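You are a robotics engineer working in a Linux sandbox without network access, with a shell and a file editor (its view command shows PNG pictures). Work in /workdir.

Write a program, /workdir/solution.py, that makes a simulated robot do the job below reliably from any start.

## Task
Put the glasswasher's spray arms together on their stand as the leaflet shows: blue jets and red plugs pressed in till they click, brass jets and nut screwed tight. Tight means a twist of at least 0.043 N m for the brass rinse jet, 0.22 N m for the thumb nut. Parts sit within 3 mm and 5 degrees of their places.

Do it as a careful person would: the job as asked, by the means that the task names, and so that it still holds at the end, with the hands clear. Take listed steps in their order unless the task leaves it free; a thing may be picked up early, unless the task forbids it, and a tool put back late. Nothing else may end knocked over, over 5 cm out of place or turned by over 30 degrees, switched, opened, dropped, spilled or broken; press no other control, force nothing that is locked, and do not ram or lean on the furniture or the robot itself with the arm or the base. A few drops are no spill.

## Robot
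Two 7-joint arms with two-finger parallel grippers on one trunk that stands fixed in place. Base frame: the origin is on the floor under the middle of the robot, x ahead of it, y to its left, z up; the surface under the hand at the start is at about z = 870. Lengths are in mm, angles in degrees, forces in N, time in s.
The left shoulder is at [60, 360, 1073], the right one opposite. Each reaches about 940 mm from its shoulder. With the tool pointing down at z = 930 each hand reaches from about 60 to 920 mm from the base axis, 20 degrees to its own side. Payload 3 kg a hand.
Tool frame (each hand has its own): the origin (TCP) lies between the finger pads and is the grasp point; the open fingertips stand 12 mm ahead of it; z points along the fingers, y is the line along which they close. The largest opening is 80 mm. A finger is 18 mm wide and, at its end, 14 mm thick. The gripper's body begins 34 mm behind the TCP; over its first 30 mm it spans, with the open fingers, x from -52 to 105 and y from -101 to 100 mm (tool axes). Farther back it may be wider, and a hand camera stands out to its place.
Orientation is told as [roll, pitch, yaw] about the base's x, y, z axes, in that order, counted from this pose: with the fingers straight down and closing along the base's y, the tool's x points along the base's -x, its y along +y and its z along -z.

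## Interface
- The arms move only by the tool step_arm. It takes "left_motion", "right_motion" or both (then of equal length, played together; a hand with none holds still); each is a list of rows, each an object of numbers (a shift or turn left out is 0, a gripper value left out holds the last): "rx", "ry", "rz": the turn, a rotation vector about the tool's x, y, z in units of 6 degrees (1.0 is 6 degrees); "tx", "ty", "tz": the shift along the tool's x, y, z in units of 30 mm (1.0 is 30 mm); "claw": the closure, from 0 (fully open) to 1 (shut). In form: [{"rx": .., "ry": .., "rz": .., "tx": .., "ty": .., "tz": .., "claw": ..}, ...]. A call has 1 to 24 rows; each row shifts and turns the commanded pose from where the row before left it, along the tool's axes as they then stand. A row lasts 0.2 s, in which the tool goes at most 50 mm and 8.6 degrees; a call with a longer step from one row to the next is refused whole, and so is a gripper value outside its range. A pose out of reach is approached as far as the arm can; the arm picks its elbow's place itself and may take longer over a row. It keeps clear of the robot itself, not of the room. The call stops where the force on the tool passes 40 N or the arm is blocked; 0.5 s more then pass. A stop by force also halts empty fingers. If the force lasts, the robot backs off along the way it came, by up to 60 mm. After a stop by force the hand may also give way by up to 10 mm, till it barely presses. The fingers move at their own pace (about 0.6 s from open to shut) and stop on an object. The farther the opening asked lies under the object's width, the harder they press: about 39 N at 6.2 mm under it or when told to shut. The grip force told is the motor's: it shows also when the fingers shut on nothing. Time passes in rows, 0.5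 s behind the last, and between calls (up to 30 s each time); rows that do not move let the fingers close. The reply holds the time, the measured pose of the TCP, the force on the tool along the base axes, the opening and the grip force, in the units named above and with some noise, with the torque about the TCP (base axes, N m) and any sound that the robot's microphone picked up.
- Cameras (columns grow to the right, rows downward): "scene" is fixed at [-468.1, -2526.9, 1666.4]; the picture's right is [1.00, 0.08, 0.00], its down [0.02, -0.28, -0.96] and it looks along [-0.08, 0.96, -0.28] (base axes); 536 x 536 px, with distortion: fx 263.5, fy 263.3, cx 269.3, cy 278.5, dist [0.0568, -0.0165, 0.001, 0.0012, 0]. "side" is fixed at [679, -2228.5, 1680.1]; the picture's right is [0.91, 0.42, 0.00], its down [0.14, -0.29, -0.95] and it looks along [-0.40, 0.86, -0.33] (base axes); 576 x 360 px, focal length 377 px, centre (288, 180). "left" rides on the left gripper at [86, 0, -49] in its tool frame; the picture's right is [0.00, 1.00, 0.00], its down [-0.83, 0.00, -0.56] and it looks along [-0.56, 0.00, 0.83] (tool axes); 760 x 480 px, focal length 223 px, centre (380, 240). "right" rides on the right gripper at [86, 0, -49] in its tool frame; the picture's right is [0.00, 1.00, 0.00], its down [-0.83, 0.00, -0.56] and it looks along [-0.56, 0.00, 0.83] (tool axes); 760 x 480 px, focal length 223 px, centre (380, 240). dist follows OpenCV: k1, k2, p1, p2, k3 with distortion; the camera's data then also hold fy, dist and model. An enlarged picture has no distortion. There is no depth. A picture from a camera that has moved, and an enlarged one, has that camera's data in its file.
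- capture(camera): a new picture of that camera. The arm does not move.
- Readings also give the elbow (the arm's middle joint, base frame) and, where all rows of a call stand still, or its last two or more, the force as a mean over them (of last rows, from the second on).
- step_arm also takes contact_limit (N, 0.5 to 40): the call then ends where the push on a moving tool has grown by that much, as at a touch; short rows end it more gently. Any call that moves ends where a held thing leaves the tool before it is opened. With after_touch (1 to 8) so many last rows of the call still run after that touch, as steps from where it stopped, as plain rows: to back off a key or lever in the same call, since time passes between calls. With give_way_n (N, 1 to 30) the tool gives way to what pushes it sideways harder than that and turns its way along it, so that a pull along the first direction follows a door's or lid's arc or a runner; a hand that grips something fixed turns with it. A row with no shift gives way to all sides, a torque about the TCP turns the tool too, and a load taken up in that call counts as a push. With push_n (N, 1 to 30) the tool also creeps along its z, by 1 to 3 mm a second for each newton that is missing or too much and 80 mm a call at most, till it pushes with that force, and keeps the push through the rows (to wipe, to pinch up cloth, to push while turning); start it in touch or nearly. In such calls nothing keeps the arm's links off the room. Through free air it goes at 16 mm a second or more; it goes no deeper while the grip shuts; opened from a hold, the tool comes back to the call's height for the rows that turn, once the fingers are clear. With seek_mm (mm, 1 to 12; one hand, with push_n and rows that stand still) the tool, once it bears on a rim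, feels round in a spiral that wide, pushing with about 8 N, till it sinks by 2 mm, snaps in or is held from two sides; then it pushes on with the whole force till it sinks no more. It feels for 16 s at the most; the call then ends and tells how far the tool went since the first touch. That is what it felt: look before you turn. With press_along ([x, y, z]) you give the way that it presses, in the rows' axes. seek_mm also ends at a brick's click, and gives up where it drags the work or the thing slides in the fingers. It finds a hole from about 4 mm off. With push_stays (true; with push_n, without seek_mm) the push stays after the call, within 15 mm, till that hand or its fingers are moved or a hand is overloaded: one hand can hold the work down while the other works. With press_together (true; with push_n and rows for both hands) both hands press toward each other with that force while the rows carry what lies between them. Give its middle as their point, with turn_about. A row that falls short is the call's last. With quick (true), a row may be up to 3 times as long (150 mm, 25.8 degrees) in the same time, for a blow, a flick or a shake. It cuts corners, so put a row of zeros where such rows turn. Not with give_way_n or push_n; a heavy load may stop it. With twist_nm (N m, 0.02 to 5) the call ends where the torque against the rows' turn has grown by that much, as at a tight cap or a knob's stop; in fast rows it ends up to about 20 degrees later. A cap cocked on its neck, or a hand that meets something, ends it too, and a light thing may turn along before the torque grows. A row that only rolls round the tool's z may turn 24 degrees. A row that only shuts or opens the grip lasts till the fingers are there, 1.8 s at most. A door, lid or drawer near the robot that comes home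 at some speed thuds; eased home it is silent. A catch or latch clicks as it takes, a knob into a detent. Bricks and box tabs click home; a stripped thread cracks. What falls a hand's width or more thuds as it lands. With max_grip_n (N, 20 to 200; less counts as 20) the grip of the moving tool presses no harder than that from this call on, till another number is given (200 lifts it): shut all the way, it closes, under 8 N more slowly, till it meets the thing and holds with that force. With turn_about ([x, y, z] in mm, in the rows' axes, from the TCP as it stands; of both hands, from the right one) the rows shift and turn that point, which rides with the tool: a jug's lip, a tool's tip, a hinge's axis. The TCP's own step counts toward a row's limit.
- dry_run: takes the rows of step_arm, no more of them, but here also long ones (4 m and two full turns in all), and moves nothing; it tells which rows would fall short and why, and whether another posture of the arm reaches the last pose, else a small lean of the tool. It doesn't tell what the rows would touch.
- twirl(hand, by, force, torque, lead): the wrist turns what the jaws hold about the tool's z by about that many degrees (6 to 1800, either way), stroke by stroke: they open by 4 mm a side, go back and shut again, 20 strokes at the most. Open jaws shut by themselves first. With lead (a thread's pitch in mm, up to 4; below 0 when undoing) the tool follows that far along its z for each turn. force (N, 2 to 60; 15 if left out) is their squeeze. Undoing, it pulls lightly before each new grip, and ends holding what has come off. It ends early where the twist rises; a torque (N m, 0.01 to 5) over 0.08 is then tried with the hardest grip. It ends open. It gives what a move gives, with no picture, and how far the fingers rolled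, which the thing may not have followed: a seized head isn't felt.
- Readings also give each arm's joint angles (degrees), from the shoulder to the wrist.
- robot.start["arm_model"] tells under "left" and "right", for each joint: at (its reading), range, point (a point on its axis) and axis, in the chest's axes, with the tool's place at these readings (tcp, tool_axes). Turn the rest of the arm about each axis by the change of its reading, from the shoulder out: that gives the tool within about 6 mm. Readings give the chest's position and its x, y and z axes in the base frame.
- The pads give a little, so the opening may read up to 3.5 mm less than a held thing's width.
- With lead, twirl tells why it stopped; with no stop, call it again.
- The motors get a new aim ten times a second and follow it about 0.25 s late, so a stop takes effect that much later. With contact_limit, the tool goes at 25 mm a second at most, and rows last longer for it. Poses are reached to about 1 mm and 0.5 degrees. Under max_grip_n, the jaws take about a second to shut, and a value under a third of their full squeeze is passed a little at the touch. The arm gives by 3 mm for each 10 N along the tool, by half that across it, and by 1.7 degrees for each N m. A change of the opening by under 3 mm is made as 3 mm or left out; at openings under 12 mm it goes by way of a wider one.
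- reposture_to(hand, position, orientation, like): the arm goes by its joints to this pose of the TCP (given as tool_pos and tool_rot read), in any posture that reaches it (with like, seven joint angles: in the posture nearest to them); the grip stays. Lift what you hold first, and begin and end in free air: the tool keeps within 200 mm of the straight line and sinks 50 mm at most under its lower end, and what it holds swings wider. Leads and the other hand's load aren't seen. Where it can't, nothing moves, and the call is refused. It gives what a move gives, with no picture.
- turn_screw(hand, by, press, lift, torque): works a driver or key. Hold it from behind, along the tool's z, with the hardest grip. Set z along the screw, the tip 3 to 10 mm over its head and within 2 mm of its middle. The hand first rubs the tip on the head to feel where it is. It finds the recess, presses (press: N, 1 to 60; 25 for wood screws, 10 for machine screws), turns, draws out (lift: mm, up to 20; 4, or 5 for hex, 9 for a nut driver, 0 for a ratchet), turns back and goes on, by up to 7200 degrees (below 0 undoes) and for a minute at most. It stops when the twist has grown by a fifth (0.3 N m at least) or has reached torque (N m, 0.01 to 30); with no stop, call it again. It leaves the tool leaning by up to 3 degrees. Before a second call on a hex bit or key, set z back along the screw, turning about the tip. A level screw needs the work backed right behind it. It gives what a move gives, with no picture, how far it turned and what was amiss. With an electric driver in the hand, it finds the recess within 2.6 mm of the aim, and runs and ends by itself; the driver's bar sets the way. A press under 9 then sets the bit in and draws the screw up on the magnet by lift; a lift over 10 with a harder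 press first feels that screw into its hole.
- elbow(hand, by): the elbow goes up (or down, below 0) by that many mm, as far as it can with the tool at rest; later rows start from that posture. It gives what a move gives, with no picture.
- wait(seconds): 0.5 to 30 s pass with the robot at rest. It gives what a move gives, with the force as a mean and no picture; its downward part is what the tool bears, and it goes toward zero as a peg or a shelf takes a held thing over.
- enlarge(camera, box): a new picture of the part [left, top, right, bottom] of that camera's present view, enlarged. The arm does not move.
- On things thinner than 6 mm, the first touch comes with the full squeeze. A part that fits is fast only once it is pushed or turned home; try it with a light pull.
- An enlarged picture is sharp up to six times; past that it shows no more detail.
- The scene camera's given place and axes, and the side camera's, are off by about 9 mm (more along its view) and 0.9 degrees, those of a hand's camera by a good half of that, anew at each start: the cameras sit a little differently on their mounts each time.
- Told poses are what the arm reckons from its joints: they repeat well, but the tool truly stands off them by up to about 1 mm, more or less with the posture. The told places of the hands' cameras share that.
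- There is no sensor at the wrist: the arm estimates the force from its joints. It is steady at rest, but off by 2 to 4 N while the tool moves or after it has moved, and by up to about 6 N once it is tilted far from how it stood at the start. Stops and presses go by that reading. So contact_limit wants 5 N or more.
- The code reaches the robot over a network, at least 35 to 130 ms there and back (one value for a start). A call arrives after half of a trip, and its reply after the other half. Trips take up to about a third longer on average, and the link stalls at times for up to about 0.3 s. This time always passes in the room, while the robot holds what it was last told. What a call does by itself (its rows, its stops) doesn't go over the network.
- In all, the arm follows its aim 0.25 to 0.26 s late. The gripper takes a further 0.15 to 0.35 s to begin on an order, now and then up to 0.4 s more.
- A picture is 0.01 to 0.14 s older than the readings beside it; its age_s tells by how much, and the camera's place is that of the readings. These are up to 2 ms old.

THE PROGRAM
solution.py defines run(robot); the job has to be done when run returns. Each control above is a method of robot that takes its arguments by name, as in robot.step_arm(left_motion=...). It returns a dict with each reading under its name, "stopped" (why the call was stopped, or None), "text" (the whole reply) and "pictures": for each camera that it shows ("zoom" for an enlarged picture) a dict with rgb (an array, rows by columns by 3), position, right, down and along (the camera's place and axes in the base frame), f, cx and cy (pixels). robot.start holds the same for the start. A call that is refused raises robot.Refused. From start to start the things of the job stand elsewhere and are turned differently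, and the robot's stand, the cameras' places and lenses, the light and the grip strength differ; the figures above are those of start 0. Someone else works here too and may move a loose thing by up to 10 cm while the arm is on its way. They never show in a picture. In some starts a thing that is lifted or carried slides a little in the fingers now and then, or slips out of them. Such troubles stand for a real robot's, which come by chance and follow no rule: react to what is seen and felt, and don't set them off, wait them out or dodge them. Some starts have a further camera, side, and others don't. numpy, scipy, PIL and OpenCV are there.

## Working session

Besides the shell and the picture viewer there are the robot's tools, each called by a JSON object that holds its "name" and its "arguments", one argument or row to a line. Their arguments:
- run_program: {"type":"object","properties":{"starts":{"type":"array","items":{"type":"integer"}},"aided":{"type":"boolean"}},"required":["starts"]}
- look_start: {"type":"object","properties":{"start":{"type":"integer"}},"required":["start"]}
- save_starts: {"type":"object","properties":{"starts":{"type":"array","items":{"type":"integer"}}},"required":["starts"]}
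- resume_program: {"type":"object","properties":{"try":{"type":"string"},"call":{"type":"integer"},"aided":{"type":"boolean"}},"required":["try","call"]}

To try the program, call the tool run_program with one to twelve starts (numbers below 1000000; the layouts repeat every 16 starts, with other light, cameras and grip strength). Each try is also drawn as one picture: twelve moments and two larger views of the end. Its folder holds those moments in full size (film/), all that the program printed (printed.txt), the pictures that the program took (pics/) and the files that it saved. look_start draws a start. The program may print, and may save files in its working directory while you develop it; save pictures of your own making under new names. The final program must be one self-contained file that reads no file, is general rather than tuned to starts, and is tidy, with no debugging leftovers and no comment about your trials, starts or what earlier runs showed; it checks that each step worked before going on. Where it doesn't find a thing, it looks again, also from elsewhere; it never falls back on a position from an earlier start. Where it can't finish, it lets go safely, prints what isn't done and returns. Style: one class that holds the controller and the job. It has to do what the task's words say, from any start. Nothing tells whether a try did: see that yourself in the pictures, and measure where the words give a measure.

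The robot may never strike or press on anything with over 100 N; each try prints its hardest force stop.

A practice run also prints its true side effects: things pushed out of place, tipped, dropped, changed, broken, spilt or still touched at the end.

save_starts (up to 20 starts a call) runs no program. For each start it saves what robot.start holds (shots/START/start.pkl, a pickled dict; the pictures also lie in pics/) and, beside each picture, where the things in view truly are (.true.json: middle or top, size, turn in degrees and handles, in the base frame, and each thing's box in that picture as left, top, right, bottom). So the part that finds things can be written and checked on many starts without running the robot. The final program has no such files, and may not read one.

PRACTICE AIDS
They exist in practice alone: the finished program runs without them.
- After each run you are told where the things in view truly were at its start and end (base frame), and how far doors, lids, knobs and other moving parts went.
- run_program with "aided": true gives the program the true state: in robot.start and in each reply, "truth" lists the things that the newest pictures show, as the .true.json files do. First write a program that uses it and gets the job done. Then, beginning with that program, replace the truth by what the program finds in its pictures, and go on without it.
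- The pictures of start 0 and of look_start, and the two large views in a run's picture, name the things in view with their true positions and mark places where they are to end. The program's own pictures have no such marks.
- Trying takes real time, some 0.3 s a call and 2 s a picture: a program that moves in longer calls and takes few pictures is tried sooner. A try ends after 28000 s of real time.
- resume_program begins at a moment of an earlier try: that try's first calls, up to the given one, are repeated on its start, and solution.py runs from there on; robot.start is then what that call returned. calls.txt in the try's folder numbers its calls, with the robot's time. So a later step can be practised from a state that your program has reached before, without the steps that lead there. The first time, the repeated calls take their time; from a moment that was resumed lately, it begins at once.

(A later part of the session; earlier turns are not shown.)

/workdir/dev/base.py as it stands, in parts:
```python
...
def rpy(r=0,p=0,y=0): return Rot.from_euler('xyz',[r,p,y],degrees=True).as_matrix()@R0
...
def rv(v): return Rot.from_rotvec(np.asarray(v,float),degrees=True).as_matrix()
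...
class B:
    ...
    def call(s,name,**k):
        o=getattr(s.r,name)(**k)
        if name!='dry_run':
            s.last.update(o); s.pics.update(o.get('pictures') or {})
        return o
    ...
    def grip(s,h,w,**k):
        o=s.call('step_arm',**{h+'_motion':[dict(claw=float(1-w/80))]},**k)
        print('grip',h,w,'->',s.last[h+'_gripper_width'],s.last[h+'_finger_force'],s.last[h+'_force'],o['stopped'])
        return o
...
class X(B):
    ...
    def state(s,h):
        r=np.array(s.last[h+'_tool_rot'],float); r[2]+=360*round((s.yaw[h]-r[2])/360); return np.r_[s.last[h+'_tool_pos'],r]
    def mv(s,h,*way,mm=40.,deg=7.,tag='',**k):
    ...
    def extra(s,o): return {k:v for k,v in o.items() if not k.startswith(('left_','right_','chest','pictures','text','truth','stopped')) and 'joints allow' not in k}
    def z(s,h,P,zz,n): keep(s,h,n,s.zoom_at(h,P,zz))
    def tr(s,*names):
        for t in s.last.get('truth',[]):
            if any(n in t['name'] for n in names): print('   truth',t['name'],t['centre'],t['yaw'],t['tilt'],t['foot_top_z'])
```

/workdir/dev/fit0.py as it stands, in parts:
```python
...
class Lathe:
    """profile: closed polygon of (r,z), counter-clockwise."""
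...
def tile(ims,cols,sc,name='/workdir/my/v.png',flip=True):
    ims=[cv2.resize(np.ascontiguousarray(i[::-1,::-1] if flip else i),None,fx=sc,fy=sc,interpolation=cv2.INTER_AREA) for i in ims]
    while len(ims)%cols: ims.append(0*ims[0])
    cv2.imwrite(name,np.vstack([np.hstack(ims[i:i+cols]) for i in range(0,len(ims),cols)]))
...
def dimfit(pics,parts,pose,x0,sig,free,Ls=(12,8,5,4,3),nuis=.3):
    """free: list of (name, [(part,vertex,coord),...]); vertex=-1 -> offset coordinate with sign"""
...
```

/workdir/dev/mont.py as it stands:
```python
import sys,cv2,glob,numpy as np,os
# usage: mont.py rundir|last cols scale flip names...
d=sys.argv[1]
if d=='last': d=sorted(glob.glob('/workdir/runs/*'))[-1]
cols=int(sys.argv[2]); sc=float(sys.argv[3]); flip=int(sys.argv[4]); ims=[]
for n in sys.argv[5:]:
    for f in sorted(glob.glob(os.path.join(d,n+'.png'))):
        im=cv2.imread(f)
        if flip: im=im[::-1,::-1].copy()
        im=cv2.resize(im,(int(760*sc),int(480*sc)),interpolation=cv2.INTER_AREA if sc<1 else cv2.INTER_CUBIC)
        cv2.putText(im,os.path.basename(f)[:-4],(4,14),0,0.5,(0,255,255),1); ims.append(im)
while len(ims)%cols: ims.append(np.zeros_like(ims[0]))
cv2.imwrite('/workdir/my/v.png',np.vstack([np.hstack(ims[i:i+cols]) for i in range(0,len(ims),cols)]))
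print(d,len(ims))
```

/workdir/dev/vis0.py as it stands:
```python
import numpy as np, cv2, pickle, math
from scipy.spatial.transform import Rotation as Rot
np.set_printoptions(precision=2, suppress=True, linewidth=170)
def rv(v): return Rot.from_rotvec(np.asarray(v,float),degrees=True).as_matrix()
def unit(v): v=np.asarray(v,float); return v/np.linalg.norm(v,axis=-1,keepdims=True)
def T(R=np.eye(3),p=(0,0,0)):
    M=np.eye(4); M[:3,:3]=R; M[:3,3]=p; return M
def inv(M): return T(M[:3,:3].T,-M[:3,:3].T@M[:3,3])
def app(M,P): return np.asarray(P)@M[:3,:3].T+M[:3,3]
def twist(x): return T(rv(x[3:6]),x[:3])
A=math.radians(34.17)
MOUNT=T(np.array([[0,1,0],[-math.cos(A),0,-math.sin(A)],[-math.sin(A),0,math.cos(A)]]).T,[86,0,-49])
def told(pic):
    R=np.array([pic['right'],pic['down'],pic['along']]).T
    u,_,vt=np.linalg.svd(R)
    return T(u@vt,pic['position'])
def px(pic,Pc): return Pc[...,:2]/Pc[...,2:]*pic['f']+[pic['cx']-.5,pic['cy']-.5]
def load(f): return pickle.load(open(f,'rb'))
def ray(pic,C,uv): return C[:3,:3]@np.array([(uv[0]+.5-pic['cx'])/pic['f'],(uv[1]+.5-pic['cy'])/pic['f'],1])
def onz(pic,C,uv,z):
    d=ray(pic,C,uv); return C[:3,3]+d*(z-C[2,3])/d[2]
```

{"name": "run_program", "arguments": {
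  "starts": [0],
  "aided": true
}}

```text
start 0: the program ran to its end; ended at 85 s after 59 calls; force stops 0; side effects: arm jet is still touched; picture: runs/010_start0/film.png
truly, at the start (base frame, mm): thrust ring middle [710.0, -100.0, 891.0], turned -90.0 degrees; wide wash arm middle [846.0, 256.0, 889.0], turned -82.0 degrees; spacer sleeve middle [710.0, -165.0, 889.0], turned -90.0 degrees; narrow rinse arm middle [840.0, -155.0, 887.0], turned -90.0 degrees; spindle washer middle [710.0, -225.0, 888.0], turned -90.0 degrees; push-in jet middle [643.0, 241.0, 885.0], turned 26.0 degrees; push-in jet middle [633.0, 287.0, 885.0], turned 180.0 degrees; push-in jet middle [758.0, 161.0, 885.0], turned -103.0 degrees; push-in jet middle [640.0, 184.0, 885.0], turned 179.0 degrees; push-in jet middle [608.0, 220.0, 879.0], turned -159.0 degrees; push-in jet middle [794.0, 54.0, 885.0], turned 173.0 degrees; flush plug middle [715.0, 325.0, 889.0], turned -90.0 degrees; flush plug middle [770.0, 325.0, 889.0], turned -90.0 degrees; brass rinse jet middle [863.0, 14.0, 885.0], turned -146.0 degrees; brass rinse jet middle [929.0, -193.0, 877.0], turned -35.0 degrees; brass rinse jet middle [622.0, -242.0, 885.0], turned -81.0 degrees
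truly, at the end (base frame, mm): thrust ring middle [705.0, 25.0, 922.0], turned -90.0 degrees; wide wash arm middle [705.0, 25.0, 937.0], turned -89.0 degrees; spacer sleeve middle [710.0, -165.0, 889.0], turned -90.0 degrees; narrow rinse arm middle [840.0, -155.0, 887.0], turned -90.0 degrees; spindle washer middle [710.0, -225.0, 888.0], turned -90.0 degrees; push-in jet middle [663.0, 166.0, 1025.0], turned 88.0 degrees; push-in jet middle [631.0, 282.0, 886.0], turned -110.0 degrees; push-in jet middle [755.0, 156.0, 886.0], turned -122.0 degrees; push-in jet middle [635.0, 188.0, 886.0], turned 141.0 degrees; push-in jet middle [608.0, 220.0, 879.0], turned -159.0 degrees; push-in jet middle [794.0, 48.0, 886.0], turned -87.0 degrees; flush plug middle [715.0, 325.0, 889.0], turned -90.0 degrees; flush plug middle [770.0, 325.0, 889.0], turned -90.0 degrees; brass rinse jet middle [867.0, 9.0, 886.0], turned -54.0 degrees; brass rinse jet middle [929.0, -193.0, 877.0], turned -35.0 degrees; brass rinse jet middle [616.0, -243.0, 886.0], turned -172.0 degrees
[834.86 257.25 927.8    0.2  -14.9  -48.  ] err [ 0.14 -0.05  0.1   0.    0.1   0.  ] F [-1.5, 0.0, -0.6] w 45.6 None {'time_s': 52.6}
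   truth wide wash arm [836.0, 256.0, 920.0] -80.0 0 [908.0, 931.0]
 mv left [ 780.   256.  1050.     0.   -15.   -56.5] err [-0.2  0.7  0.5 -0.1 -0.3  0.2] F [-0.3, -0.7, -1.1] w 45.6 None {'time_s': 54.7}
 mv left [ 704.34   26.29 1055.8    -0.1   -15.3   -56.3 ] err [-0.64  0.41 -0.5  -0.1   0.1  -0.4 ] F [-1.4, 0.3, -2.0] w 45.6 None {'time_s': 57.5}
 mv left [ 704.34   26.29 1030.8    -0.2   -15.2   -56.7 ] err [-0.04  0.21  0.1   0.    0.    0.  ] F [-0.3, 1.2, -0.6] w 45.6 None {'time_s': 58.6}
   truth wide wash arm [705.0, 25.0, 1023.0] -89.0 1 [1010.0, 1036.0]
 mv left [704.34  26.29 975.8   -0.2  -15.2  -56.7 ] err [ 0.16 -0.29  0.3   0.    0.    0.  ] F [-1.3, -0.4, -1.9] w 45.6 None {'time_s': 61.6}
grip left 58 -> 57.8 0.0 [0.0, -1.1, -0.3] None
{'time_s': 62.9}
   truth wide wash arm [705.0, 25.0, 937.0] -89.0 0 [926.0, 949.0]
 mv left [ 704.34   26.29 1075.8    -0.2   -15.3   -56.7 ] err [-0.24  0.11 -0.4   0.    0.1   0.  ] F [-1.5, 0.3, 1.8] w 57.8 None {'time_s': 64.5}
   truth wide wash arm [705.0, 25.0, 937.0] -89.0 0 [926.0, 949.0]
grip left 24 -> 23.8 0.1 [-1.4, 0.3, 1.9] None
 mv left [ 637.8   241.    972.94    0.     50.   -181.4 ] err [-0.2  -0.5   1.26  0.   -0.1   0.1 ] F [1.5, 0.7, 1.9] w 23.8 None {'time_s': 73.1}
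 mv left [ 637.8   241.    912.94    0.     49.9  -181.3 ] err [-0.3   0.7  -0.84  0.    0.    0.  ] F [0.6, -1.5, 0.5] w 23.8 None {'time_s': 74.3}
 mv left [ 637.8   241.    892.94    0.     49.9  -181.3 ] err [ 0.6  -0.4   0.26  0.    0.    0.  ] F [1.8, -0.6, 0.0] w 23.8 None {'time_s': 75.9}
grip left 5 -> 13.8 32.2 [1.8, -0.6, -0.1] None
 mv left [ 637.8   241.    992.94    0.     49.9  -181.3 ] err [-0.8   0.3   0.26  0.    0.    0.  ] F [-0.7, 0.6, -0.5] w 13.8 None {'time_s': 78.8}
   truth push-in jet [642.0, 241.0, 988.0] -91.0 90 [978.0, 998.0]
   truth push-in jet [631.0, 282.0, 886.0] -110.0 90 [875.0, 896.0]
   truth push-in jet [755.0, 156.0, 886.0] -122.0 90 [875.0, 896.0]
   truth push-in jet [635.0, 188.0, 886.0] 141.0 90 [875.0, 896.0]
   truth push-in jet [608.0, 220.0, 879.0] -159.0 114 [867.0, 891.0]
   truth push-in jet [794.0, 48.0, 886.0] -87.0 90 [875.0, 896.0]
 mv left [ 660.  170. 1030.    0.  -40.  -55.] err [ 0.3 -0.5 -0.4  0.1 -0.2 -0.3] F [1.1, -1.6, -1.5] w 13.8 None {'time_s': 84.4}
   truth wide wash arm [705.0, 25.0, 937.0] -89.0 0 [926.0, 949.0]
```

```bash
cd /workdir && cut -c1-260 runs/010_start0/printed.txt | head -40; python dev/mont.py last 3 0.62 1 'r?' 'w?'; cat runs/010_start0/calls.txt | cut -c1-150 | head -70
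```

```text
 mv left [ 400.  330. 1150.    0.    0.    0.] err [-0.8  0.1  0.2  0.  -0.1  0. ] F [-1.4, 2.0, 0.2] w 79.9 None {'time_s': 2.2}
grip right 0 -> 0.0 27.1 [-1.1, 1.7, 0.1] None
 mv right [ 500. -200.  920.    0.    0.    0.] err [-0.2  0.6 -0.2  0.   0.  -0.2] F [-0.4, 1.4, -2.0] w 0.0 None {'time_s': 6.0}
 mv right [ 500.  -200.   895.     0.     0.    -0.2] err [-0.3  0.4  0.6  0.  -0.1  0. ] F [0.2, 1.3, 0.1] w 0.0 None {'time_s': 7.0}
touch mv right [ 500.  -200.   878.     0.    -0.1   -0.2] err [0.3 0.2 4.4 0.  0.  0. ] F [-0.2, 0.7, 1.1] w 0.0 stopped in row 17 (right hand): the force on the tool changed by as much as was asked; the commanded pose now lies on the row's line, as far along
[ 500.3 -199.8  882.4    0.    -0.1   -0.2] [-0.5, 0.6, 1.1]
 mv right [ 500.  -200.   930.     0.    -0.1   -0.2] err [-0.3  0.3  0.4  0.   0.   0. ] F [0.7, 2.6, -0.6] w 0.0 None {'time_s': 13.6}
 mv right [ 500. -200.  920.    0.   45.    0.] err [ 0.1 -0.3 -0.4  0.   0.1  0.2] F [2.6, 1.6, -0.1] w 0.0 None {'time_s': 15.9}
 mv right [ 500.  -200.   895.     0.    45.1    0.2] err [ 0.5 -0.1  0.5  0.   0.   0. ] F [2.0, 2.5, -1.2] w 0.0 None {'time_s': 16.9}
touch mv right [ 500.  -200.   878.     0.    45.1    0.2] err [-0.2 -0.2  6.9  0.   0.   0. ] F [0.8, 2.8, 0.8] w 0.0 stopped in row 13 (right hand): the force on the tool changed by as much as was asked; the commanded pose now lies on the row's line, as far 
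[ 499.9 -200.2  884.9    0.    45.1    0.2] [0.7, 2.7, 0.6]
 mv right [ 500.  -200.   930.     0.    45.1    0.2] err [-0.1  0.2  0.1  0.   0.   0. ] F [0.5, 1.7, -1.1] w 0.0 None {'time_s': 22.6}
 mv right [ 710. -100.  960.    0.    0.  -30.] err [-0.4  0.2 -0.5 -0.2  0.2 -0.2] F [-0.4, 1.5, 0.3] w 0.0 None {'time_s': 25.0}
grip right 46 -> 45.6 0.0 [-0.5, 1.4, 0.0] None
 mv right [ 710.  -100.   920.    -0.1    0.1  -30.1] err [-0.4 -0.1 -0.2 -0.1  0.1  0. ] F [-1.3, 2.5, -0.2] w 45.6 None {'time_s': 27.2}
 mv right [ 710.  -100.   898.    -0.2    0.2  -30.1] err [ 0.3 -0.2  0.5  0.  -0.1  0. ] F [-0.1, 2.5, -0.9] w 45.6 None {'time_s': 28.8}
grip right 20 -> 35.1 39.1 [-0.1, 2.2, -0.9] None
 mv right [ 710.  -100.  1040.    -0.2    0.1  -30.1] err [-0.1  0.4  0.1  0.   0.1  0. ] F [-0.1, 1.7, -0.4] w 35.1 None {'time_s': 31.6}
 mv right [ 705.2   25.  1040.    -0.2    0.2  -30.1] err [-0.2 -0.7 -0.6  0.   0.   0. ] F [0.1, 0.6, 0.9] w 35.1 None {'time_s': 33.3}
 mv right [ 705.2   25.  1020.    -0.2    0.2  -30.1] err [ 0.1  0.2  0.4  0.  -0.1  0. ] F [-1.7, 1.6, -0.6] w 35.1 None {'time_s': 34.4}
 mv right [705.2  25.  976.   -0.2   0.1 -30.1] err [ 0.2 -0.1 -0.1  0.   0.1  0. ] F [-0.2, 0.3, -1.1] w 35.1 None {'time_s': 37.0}
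grip right 50 -> 50.0 0.0 [-0.2, 0.2, -0.9] None
{'time_s': 38.1}
   truth thrust ring [705.0, 25.0, 922.0] -90.0 0 [918.0, 926.0]
 mv right [ 400. -330. 1150.    0.    0.    0.] err [-0.7 -0.2 -1.8  0.  -0.3 -0.2] F [-0.7, 1.2, -1.3] w 50.0 None {'time_s': 42.4}
grip left 56 -> 55.9 0.1 [0.0, 1.6, 0.3] None
 mv left [832.74 270.72 965.41   0.   -15.   -48.  ] err [-0.64 -0.22 -0.91  0.1   0.3   0.  ] F [-0.1, 1.8, 1.5] w 55.9 None {'time_s': 46.9}
 mv left [840.53 262.06 921.94   0.1  -14.7  -48.  ] err [ 0.57 -0.26  0.66  0.1  -0.1   0.  ] F [0.1, 0.4, 1.3] w 55.9 None {'time_s': 48.1}
 mv left [844.86 257.25 897.8    0.2  -14.8  -48.  ] err [ 0.04  0.55 -0.2   0.    0.    0.  ] F [-0.4, 1.1, 0.5] w 55.9 None {'time_s': 50.0}
grip left 30 -> 45.6 38.8 [-0.7, 0.9, 0.5] None
 mv left [834.86 257.25 927.8    0.2  -14.9  -48.  ] err [ 0.14 -0.05  0.1   0.    0.1   0.  ] F [-1.5, 0.0, -0.6] w 45.6 None {'time_s': 52.6}
   truth wide wash arm [836.0, 256.0, 920.0] -80.0 0 [908.0, 931.0]
 mv left [ 780.   256.  1050.     0.   -15.   -56.5] err [-0.2  0.7  0.5 -0.1 -0.3  0.2] F [-0.3, -0.7, -1.1] w 45.6 None {'time_s': 54.7}
 mv left [ 704.34   26.29 1055.8    -0.1   -15.3   -56.3 ] err [-0.64  0.41 -0.5  -0.1   0.1  -0.4 ] F [-1.4, 0.3, -2.0] w 45.6 None {'time_s': 57.5}
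 mv left [ 704.34   26.29 1030.8    -0.2   -15.2   -56.7 ] err [-0.04  0.21  0.1   0.    0.    0.  ] F [-0.3, 1.2, -0.6] w 45.6 None {'time_s': 58.6}
   truth wide wash arm [705.0, 25.0, 1023.0] -89.0 1 [1010.0, 1036.0]
 mv left [704.34  26.29 975.8   -0.2  -15.2  -56.7 ] err [ 0.16 -0.29  0.3   0.    0.    0.  ] F [-1.3, -0.4, -1.9] w 45.6 None {'time_s': 61.6}
grip left 58 -> 57.8 0.0 [0.0, -1.1, -0.3] None
{'time_s': 62.9}
   truth wide wash arm [705.0, 25.0, 937.0] -89.0 0 [926.0, 949.0]
/workdir/runs/010_start0 12
1 2.2 s step_arm
2 3.6 s step_arm
3 6.0 s step_arm
4 7.0 s step_arm
5 11.1 s step_arm
6 12.3 s wait
7 13.6 s step_arm
8 15.9 s step_arm
9 16.9 s step_arm
10 20.2 s step_arm
11 21.4 s wait
12 22.6 s step_arm
13 25.0 s step_arm
14 26.2 s step_arm
15 27.2 s step_arm
16 28.8 s step_arm
17 30.0 s step_arm
18 31.6 s step_arm
19 31.7 s enlarge
20 33.3 s step_arm
21 34.4 s step_arm
22 34.5 s enlarge
23 37.0 s step_arm
24 37.0 s enlarge
25 38.1 s step_arm
26 38.2 s enlarge
27 42.4 s step_arm
28 43.6 s step_arm
29 46.9 s step_arm
30 48.1 s step_arm
31 48.2 s enlarge
32 50.0 s step_arm
33 51.0 s step_arm
34 52.6 s step_arm
35 52.7 s enlarge
36 54.7 s step_arm
37 57.5 s step_arm
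38 58.6 s step_arm
39 58.7 s enlarge
40 61.6 s step_arm
41 61.7 s enlarge
42 62.9 s step_arm
43 63.0 s enlarge
44 64.5 s step_arm
45 64.6 s enlarge
46 65.8 s step_arm
47 71.2 s step_arm
48 73.1 s step_arm
49 74.3 s step_arm
50 74.4 s enlarge
51 75.9 s step_arm
52 76.0 s enlarge
53 77.3 s step_arm
54 77.4 s enlarge
55 78.8 s step_arm
56 78.9 s enlarge
57 84.4 s step_arm
58 84.5 s enlarge
59 84.6 s enlarge
```

View /workdir/my/v.png

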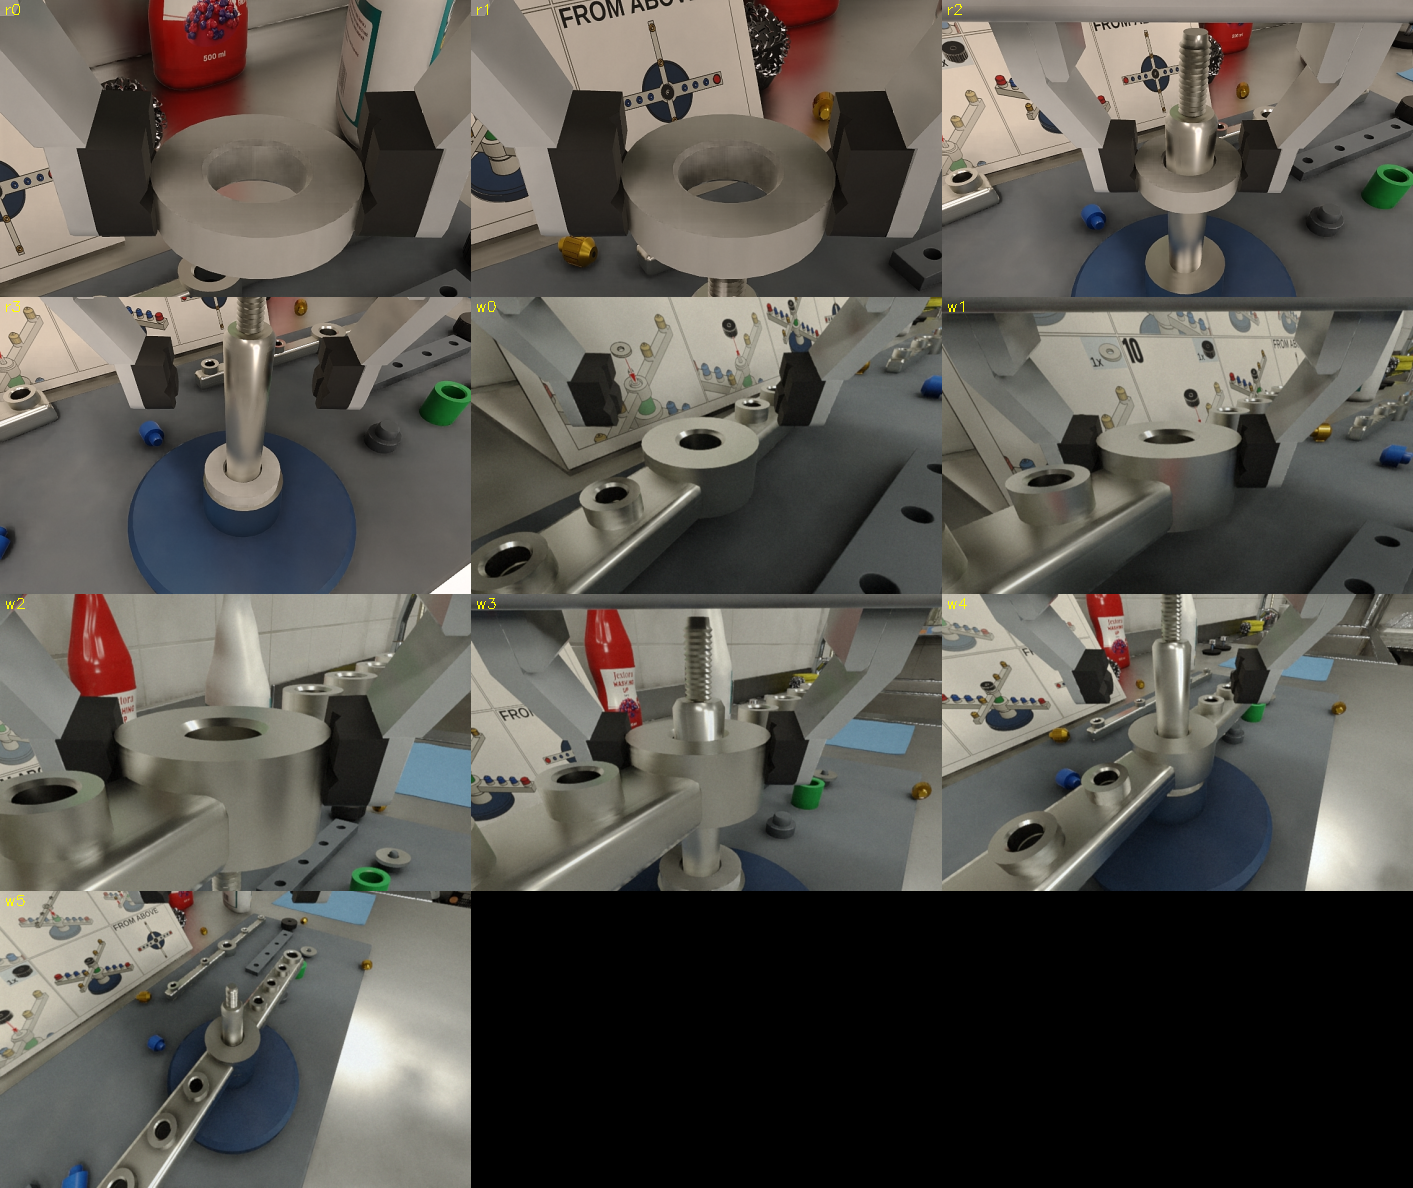

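```bash
cd /workdir && python dev/mont.py last 2 0.9 1 'j?'; python - <<'E'
import json
d=json.load(open('/workdir/shots/0/pics/000_left.true.json'))
print(json.dumps(d[5] if isinstance(d,list) else d,indent=None)[:1500])
E
```

```text
/workdir/runs/010_start0 6
{"time_s": 0.0, "things": [{"name": "thrust ring", "centre": [710.0, -100.0, 891.0], "size": [36.0, 36.0, 8.0], "yaw": -90.0, "tilt": 0, "foot_top_z": [887.0, 895.0], "box": [217, 203, 241, 222]}, {"name": "wide wash arm", "centre": [846.0, 256.0, 889.0], "size": [302.0, 46.0, 23.0], "yaw": -82.0, "tilt": 0, "foot_top_z": [878.0, 901.0], "box": [347, 252, 486, 281]}, {"name": "spacer sleeve", "centre": [710.0, -165.0, 889.0], "size": [27.0, 27.0, 22.0], "yaw": -90.0, "tilt": 0, "foot_top_z": [878.0, 900.0], "box": [182, 203, 207, 221]}, {"name": "narrow rinse arm", "centre": [840.0, -155.0, 887.0], "size": [290.0, 34.0, 19.0], "yaw": -90.0, "tilt": 0, "foot_top_z": [878.0, 897.0], "box": [160, 256, 295, 273]}, {"name": "spindle washer", "centre": [710.0, -225.0, 888.0], "size": [28.0, 28.0, 3.0], "yaw": -90.0, "tilt": 0, "foot_top_z": [887.0, 890.0], "box": [153, 205, 172, 219]}, {"name": "push-in jet", "centre": [643.0, 241.0, 885.0], "size": [15.0, 15.0, 20.0], "yaw": 26.0, "tilt": 90, "foot_top_z": [878.0, 893.0], "box": [412, 169, 421, 182]}, {"name": "push-in jet", "centre": [633.0, 287.0, 885.0], "size": [15.0, 15.0, 20.0], "yaw": 180.0, "tilt": 90, "foot_top_z": [878.0, 893.0], "box": [439, 163, 450, 176]}, {"name": "push-in jet", "centre": [758.0, 161.0, 885.0], "size": [15.0, 15.0, 20.0], "yaw": -103.0, "tilt": 90, "foot_top_z": [878.0, 893.0], "box": [367, 228, 376, 237]}, {"name": "push-in jet", "centre": [640.0, 184.0, 885.0], "size": [15.0, 15.0, 20.0], "yaw": 17
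```

View /workdir/my/v.png

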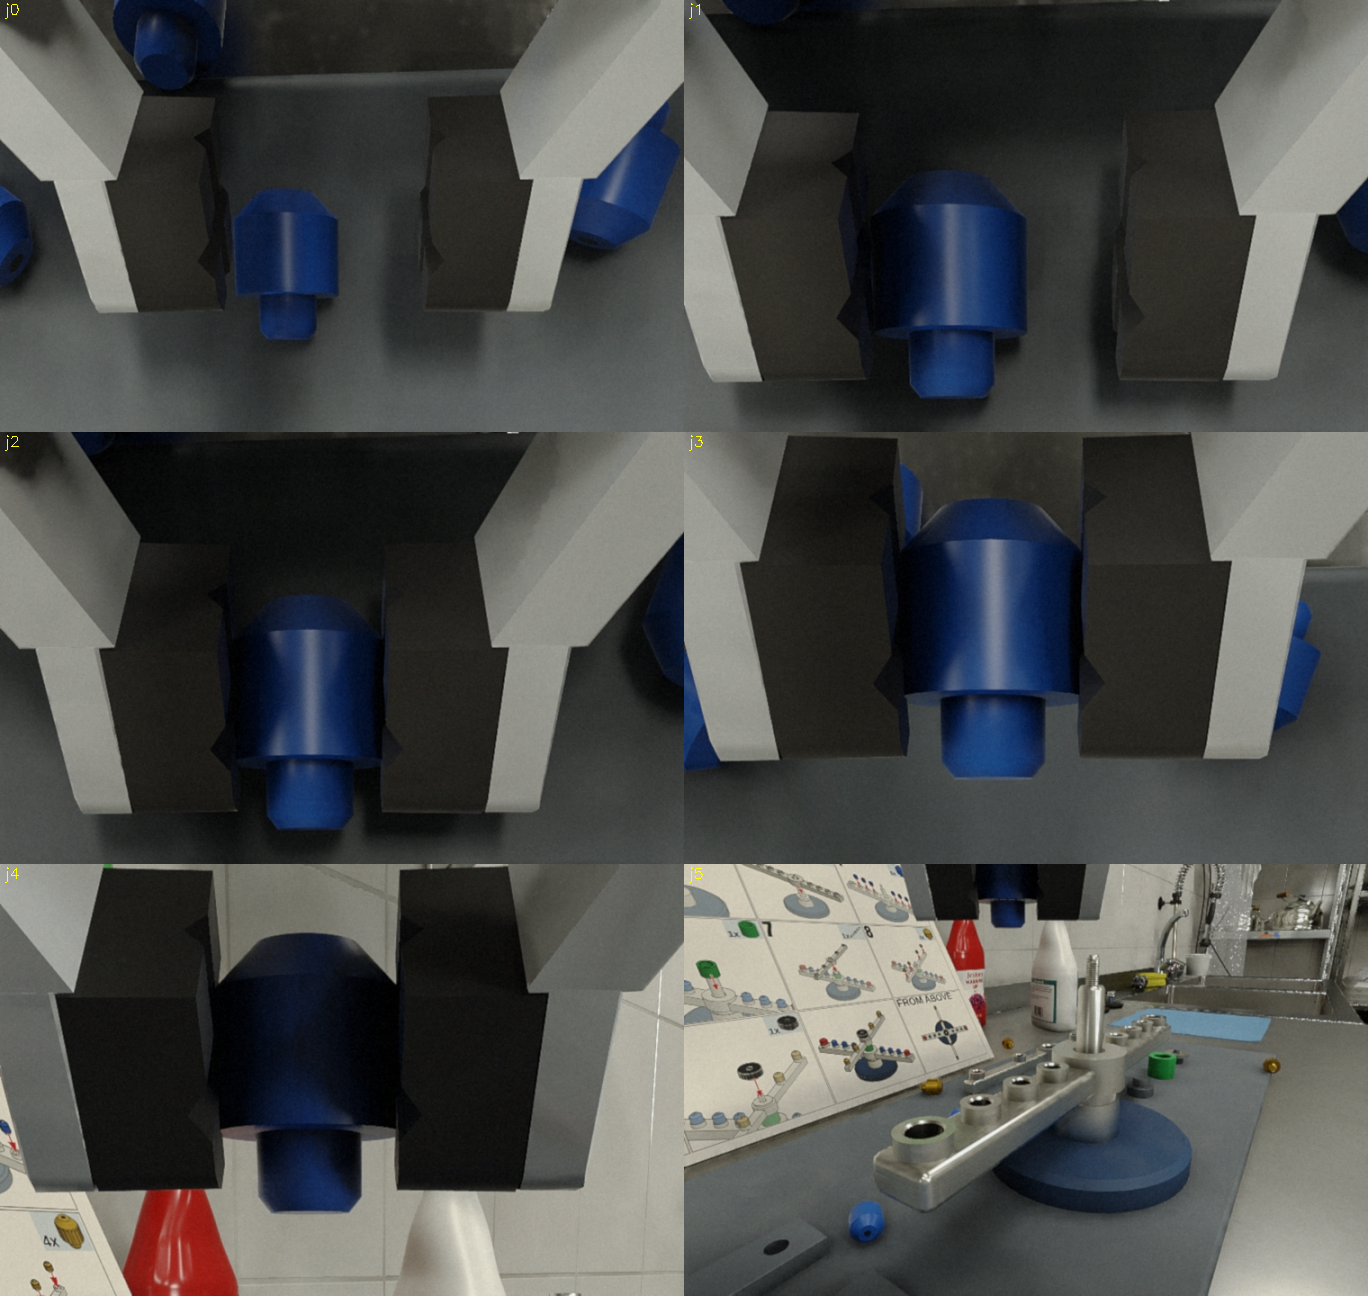

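```bash
cd /workdir/dev && ls ../runs/010_start0 && cat > t1.py <<'E'
from fit0 import *
L=lambda n: load(f'/workdir/runs/010_start0/{n}.pkl')
BLUE=[(0,-6),(3.2,-6),(4.1,-4.9),(4.1,0),(7.5,0),(7.5,10),(4,13.5),(0,13.5)]
ims=[]
for n in ('j3','j4'):
    p=L(n); Tt=T(p['tool'][1],p['tool'][0])
    parts=[Lathe(BLUE)]
    pose=lambda x,k: Tt@T(rv([0,x[3],0])@rv([x[4],0,0]),x[:3])
    a=np.array([-.643,0,-.766])
    x0=np.r_[np.array([-3,0,8])-5*a,-140,0]
    ims+=dimfit([p],parts,pose,x0,np.array([2,1,2,2,2]),[],Ls=(30,20,12,8,5,4,3),nuis=.01)
p=L('w5')
hub=[(8.3,0),(22.9,0),(22.9,22.2),(9.9,22.2),(8.3,20.7)]
sock=[(4.3,15),(8.5,15),(8.5,23.2),(5.3,23.2),(4.3,22.3)]
ps=[(6.7,15),(11,15),(11,23.2),(7.6,23.2),(6.7,22.3)]
parts=[Lathe(hub,skip=(0,1))]+[Lathe(sock,(s*d,0,0),skip=(0,1)) for s in(1,-1) for d in (45.5,75.5,105.5)]+[Lathe(ps,(s*136,0,0),skip=(0,1)) for s in (1,-1)]
ims+=dimfit([p,L('j5')],parts,lambda x,k:T(rv([0,0,x[3]]),x[:3]),np.array([705.2,25,926,-89]),np.array([1,1,1,1]),[],Ls=(6,5,4,3),nuis=.3)
tile(ims,2,.9)
E
python t1.py
```

```text
calls.txt
film
film.png
j0.pkl
j0.png
j1.pkl
j1.png
j2.pkl
j2.png
j3.pkl
j3.png
j4.pkl
j4.png
j5.pkl
j5.png
pics
printed.txt
r0.pkl
r0.png
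r1.pkl
r1.png
r2.pkl
r2.png
r3.pkl
r3.png
solution.py
w0.pkl
w0.png
w1.pkl
w1.png
w2.pkl
w2.png
w3.pkl
w3.png
w4.pkl
w4.png
w5.pkl
w5.png
pose [   0.97    0.15   10.5  -140.59    0.14]
nuis [ 0.  0. -0.]
{}
pose [   1.17    0.14   10.62 -139.92   -0.  ]
nuis [ 0. -0. -0.]
{}
pose [705.42  25.13 926.09 -89.22]
nuis [ 0.    0.03 -0.05 -0.02 -0.04  0.04]
{}
```

View /workdir/my/v.png

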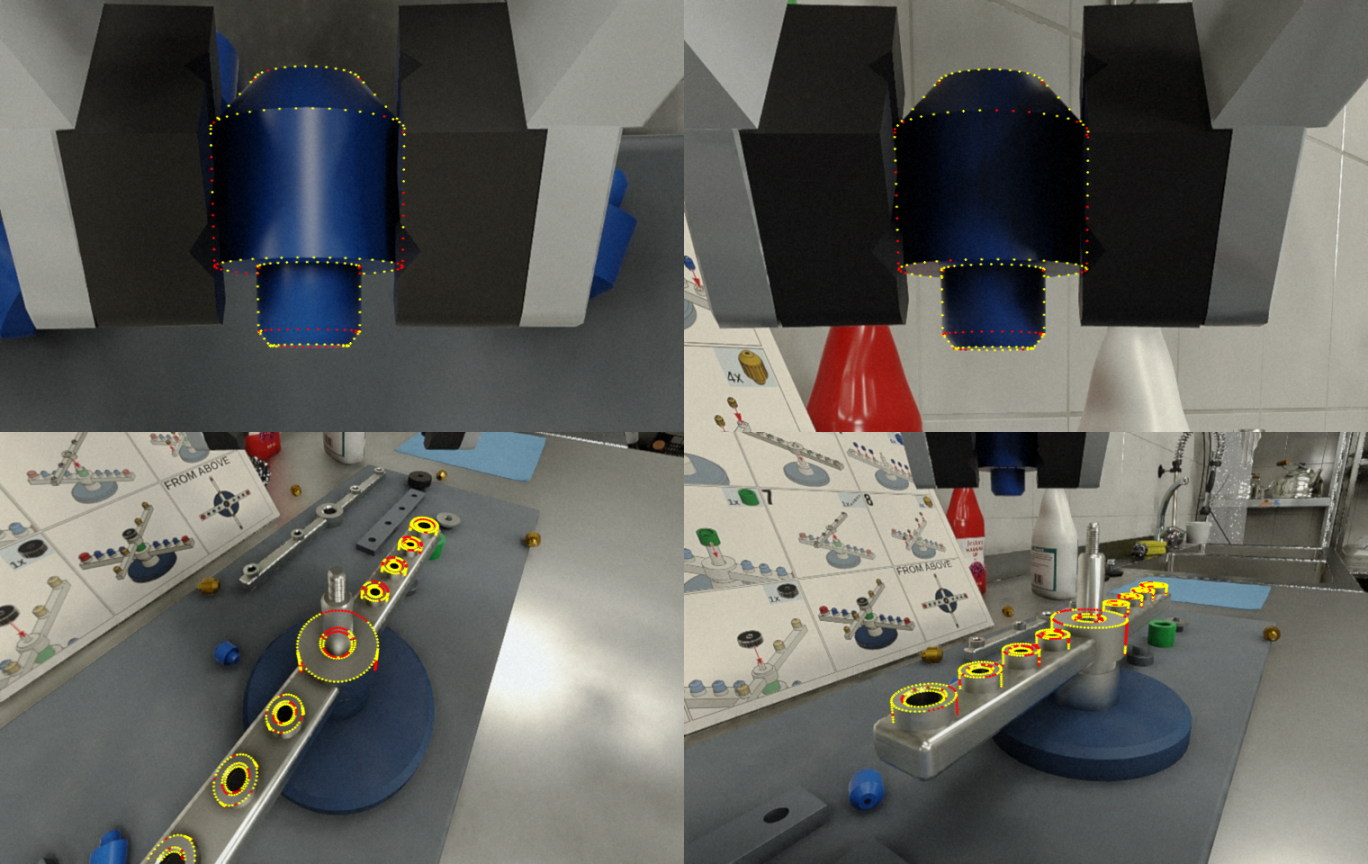

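```bash
cd /workdir && cat > dev/e2.py <<'E'
def run(robot):
    b=X(robot); h='left'
    rot=[0,-40,-55]; R=rpy(*rot); K=np.array([704.8,70.63,949.3]); G=K-R@[1.1,0.15,10.55]
    b.mv(h,[*(G+[0,0,30]),*rot]); b.mv(h,[*(G+[0,0,9])]); b.z(h,K,5,'a0')
    b.mv(h,[*(G+[0,0,-1])],mm=1,contact_limit=5,tag='touch'); b.z(h,K,5,'a1')
    o=b.grip(h,22); print(b.extra(o)); b.z(h,K,5,'a2'); b.tr('push-in')
    b.mv(h,[*(G+[0,0,40])]); b.mv(h,[K[0],K[1],1030,0,0,-55]); b.z(h,K,5,'a3')
    b.grip(h,0)
    rot=[0,0,0]
    b.mv(h,[K[0]+4,K[1],1000,*rot]); b.mv(h,[K[0]+4,K[1],982]); b.z(h,K,4,'a4')
    for i in range(12):
        o=b.call('step_arm',left_motion=[dict(tz=1.2/30),{},{},{}])
        print(b.state(h),b.last[h+'_force'],o['stopped'],b.extra(o))
        if b.last[h+'_force'][2]>28 or o['stopped']: break
    print(o['text'])
    b.z(h,K,4,'a5')
    b.mv(h,[K[0]+4,K[1],1030]); b.z(h,K,5,'a6'); b.tr('push-in','wide')
E
cat dev/base.py dev/e2.py > solution.py
```

```text
(no output)
```

{"name": "resume_program", "arguments": {
  "try": "010_start0",
  "call": 59,
  "aided": true
}}

```text
start 0: the program ran to its end; ended at 118 s after 29 calls; force stops 0; side effects: none; picture: runs/011_start0/film.png
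truly, at the start (base frame, mm): thrust ring middle [710.0, -100.0, 891.0], turned -90.0 degrees; wide wash arm middle [846.0, 256.0, 889.0], turned -82.0 degrees; spacer sleeve middle [710.0, -165.0, 889.0], turned -90.0 degrees; narrow rinse arm middle [840.0, -155.0, 887.0], turned -90.0 degrees; spindle washer middle [710.0, -225.0, 888.0], turned -90.0 degrees; push-in jet middle [643.0, 241.0, 885.0], turned 26.0 degrees; push-in jet middle [633.0, 287.0, 885.0], turned 180.0 degrees; push-in jet middle [758.0, 161.0, 885.0], turned -103.0 degrees; push-in jet middle [640.0, 184.0, 885.0], turned 179.0 degrees; push-in jet middle [608.0, 220.0, 879.0], turned -159.0 degrees; push-in jet middle [794.0, 54.0, 885.0], turned 173.0 degrees; flush plug middle [715.0, 325.0, 889.0], turned -90.0 degrees; flush plug middle [770.0, 325.0, 889.0], turned -90.0 degrees; brass rinse jet middle [863.0, 14.0, 885.0], turned -146.0 degrees; brass rinse jet middle [929.0, -193.0, 877.0], turned -35.0 degrees; brass rinse jet middle [622.0, -242.0, 885.0], turned -81.0 degrees
truly, at the end (base frame, mm): thrust ring middle [705.0, 24.0, 922.0], turned -91.0 degrees; wide wash arm middle [705.0, 24.0, 937.0], turned -91.0 degrees; spacer sleeve middle [710.0, -165.0, 889.0], turned -90.0 degrees; narrow rinse arm middle [840.0, -155.0, 887.0], turned -90.0 degrees; spindle washer middle [710.0, -225.0, 888.0], turned -90.0 degrees; push-in jet middle [706.0, 70.0, 954.0], turned 93.0 degrees; push-in jet middle [631.0, 282.0, 886.0], turned -110.0 degrees; push-in jet middle [755.0, 156.0, 886.0], turned -122.0 degrees; push-in jet middle [635.0, 188.0, 886.0], turned 141.0 degrees; push-in jet middle [608.0, 220.0, 879.0], turned -159.0 degrees; push-in jet middle [794.0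, 48.0, 886.0], turned -87.0 degrees; flush plug middle [715.0, 325.0, 889.0], turned -90.0 degrees; flush plug middle [770.0, 325.0, 889.0], turned -90.0 degrees; brass rinse jet middle [867.0, 9.0, 886.0], turned -54.0 degrees; brass rinse jet middle [929.0, -193.0, 877.0], turned -35.0 degrees; brass rinse jet middle [616.0, -243.0, 886.0], turned -172.0 degrees
    0.2 ] err [ 0.4   0.07  0.1   0.    0.   -0.2 ] F [-1.7, 1.4, 1.2] w 0.0 None {'time_s': 99.8}
[709.1  71.3 980.8  -0.1  -0.1   0. ] [-1.4, 1.6, 0.9] None {'time_s': 101.4}
[709.2  71.4 979.8  -0.1   0.    0. ] [-1.7, 2.0, 1.7] None {'time_s': 102.8}
[709.2  71.6 978.9  -0.1   0.    0. ] [-1.4, 1.4, 2.0] None {'time_s': 104.2}
[709.2  71.4 976.6  -0.1   0.    0. ] [-1.6, 0.8, 1.2] None {'time_s': 105.6}
[709.3  71.3 976.   -0.1  -0.1   0. ] [-1.6, 1.3, 2.5] None {'time_s': 107.0}
[709.5  71.1 975.8  -0.1  -0.1   0. ] [-2.0, 2.5, 3.8] None {'time_s': 108.4}
[709.5  71.5 974.8  -0.1  -0.1   0. ] [-1.8, 2.4, 4.2] None {'time_s': 109.8}
[709.7  71.9 974.4  -0.1  -0.1   0. ] [-2.5, 3.2, 5.6] None {'time_s': 111.2}
[709.2  72.2 973.7  -0.1  -0.1   0.1] [-2.2, 3.8, 5.8] None {'time_s': 112.6}
[710.   72.4 973.4  -0.1  -0.1   0.1] [-2.9, 3.4, 8.1] None {'time_s': 114.1}
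[709.8  72.4 973.3  -0.1  -0.2   0.1] [-2.6, 3.5, 9.7] None {'time_s': 115.5}
[709.7  72.4 973.1  -0.2  -0.2   0.1] [-2.5, 3.6, 11.2] None {'time_s': 116.9}
time_s: 116.9
left_tool_pos: [709.7, 72.4, 973.1]
left_tool_rot: [-0.2, -0.2, 0.1]
left_force: [-2.5, 3.6, 11.2]
left_mean force: [-2.5, 3.58, 11.27]
left_wrist_torque: [-0.1, 0.02, 0.11]
left_gripper_width: 0.0
left_finger_force: 29.5
left_joint angles: [39.5, 35.5, -20.2, 84.2, 13.1, 62.4, 16.8]
left_elbow: [268.1, 225.1, 1285.0]
right_tool_pos: [399.4, -330.2, 1148.6]
right_tool_rot: [0.0, -0.3, -0.2]
right_force: [-0.2, 1.3, 0.3]
right_mean force: [-0.15, 1.35, 0.32]
right_wrist_torque: [-0.22, -0.14, 0.04]
right_gripper_width: 50.0
right_finger_force: 0.0
right_joint angles: [13.5, -40.4, -6.7, 144.1, -4.5, 75.9, 9.6]
right_elbow: [-75.9, -403.0, 1367.0]
left joints allow a turn about the tool's z of: [240.0, -110.0]
chest position: [-0.0, 0.1, 1073.0]
chest axes: [[1.0, 0.0, 0.0002], [0.0, 1.0, -0.0001], [-0.0002, 0.0001, 1.0]]
 mv left [ 708.8    70.63 1030.     -0.2    -0.2     0.1 ] err [-0.9  -1.13 -5.7   0.1   0.1  -0.1 ] F [-1.9, 0.1, 0.8] w 0.0 None {'time_s': 118.2}
   truth wide wash arm [705.0, 24.0, 937.0] -91.0 0 [926.0, 949.0]
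   truth push-in jet [706.0, 70.0, 954.0] 93.0 0 [944.0, 964.0]
   truth push-in jet [631.0, 282.0, 886.0] -110.0 90 [875.0, 896.0]
   truth push-in jet [755.0, 156.0, 886.0] -122.0 90 [875.0, 896.0]
   truth push-in jet [635.0, 188.0, 886.0] 141.0 90 [875.0, 896.0]
   truth push-in jet [608.0, 220.0, 879.0] -159.0 114 [867.0, 891.0]
   truth push-in jet [794.0, 48.0, 886.0] -87.0 90 [875.0, 896.0]
```

```bash
cd /workdir && cut -c1-230 runs/011_start0/printed.txt | head -22; python dev/mont.py last 3 0.62 1 'a?'
```

```text
 mv left [701.27  75.41 988.09   0.   -40.   -55.  ] err [ 0.63  0.49 -0.19  0.1  -0.2   0.1 ] F [-1.2, -0.5, -1.4] w 13.8 None {'time_s': 86.1}
 mv left [701.27  75.41 967.09   0.1  -40.2  -54.9 ] err [-0.07 -0.51  0.51  0.    0.    0.  ] F [-0.7, -1.4, 0.8] w 13.8 None {'time_s': 87.1}
touch mv left [701.27  75.41 957.09   0.1  -40.2  -54.9 ] err [-0.27  0.89  3.41  0.    0.    0.  ] F [0.1, -1.1, 0.8] w 13.8 stopped in row 12 (left hand): the force on the tool changed by as much as was asked; the commanded pose
grip left 22 -> 21.9 0.1 [0.0, -0.8, -0.3] None
{'time_s': 91.9}
   truth push-in jet [705.0, 70.0, 954.0] 95.0 0 [944.0, 964.0]
   truth push-in jet [631.0, 282.0, 886.0] -110.0 90 [875.0, 896.0]
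   truth push-in jet [755.0, 156.0, 886.0] -122.0 90 [875.0, 896.0]
   truth push-in jet [635.0, 188.0, 886.0] 141.0 90 [875.0, 896.0]
   truth push-in jet [608.0, 220.0, 879.0] -159.0 114 [867.0, 891.0]
   truth push-in jet [794.0, 48.0, 886.0] -87.0 90 [875.0, 896.0]
 mv left [701.27  75.41 998.09   0.1  -40.2  -54.9 ] err [ 0.13 -0.11  0.41  0.    0.2   0.1 ] F [1.2, -1.5, 1.4] w 21.9 None {'time_s': 93.0}
 mv left [ 704.8    70.63 1030.      0.      0.    -55.  ] err [-0.5  -0.43  0.   -0.1   0.2   0.3 ] F [-1.8, 0.8, 0.6] w 21.9 None {'time_s': 95.1}
grip left 0 -> 0.0 30.2 [-1.8, 1.0, 0.5] None
 mv left [ 708.8    70.63 1000.      0.      0.      0.  ] err [ 0.1  -0.03 -0.6  -0.1  -0.1   0.2 ] F [2.5, 1.8, 1.9] w 0.0 None {'time_s': 98.8}
 mv left [708.8   70.63 982.    -0.1   -0.1    0.2 ] err [ 0.4   0.07  0.1   0.    0.   -0.2 ] F [-1.7, 1.4, 1.2] w 0.0 None {'time_s': 99.8}
[709.1  71.3 980.8  -0.1  -0.1   0. ] [-1.4, 1.6, 0.9] None {'time_s': 101.4}
[709.2  71.4 979.8  -0.1   0.    0. ] [-1.7, 2.0, 1.7] None {'time_s': 102.8}
[709.2  71.6 978.9  -0.1   0.    0. ] [-1.4, 1.4, 2.0] None {'time_s': 104.2}
[709.2  71.4 976.6  -0.1   0.    0. ] [-1.6, 0.8, 1.2] None {'time_s': 105.6}
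[709.3  71.3 976.   -0.1  -0.1   0. ] [-1.6, 1.3, 2.5] None {'time_s': 107.0}
[709.5  71.1 975.8  -0.1  -0.1   0. ] [-2.0, 2.5, 3.8] None {'time_s': 108.4}
/workdir/runs/011_start0 9
```

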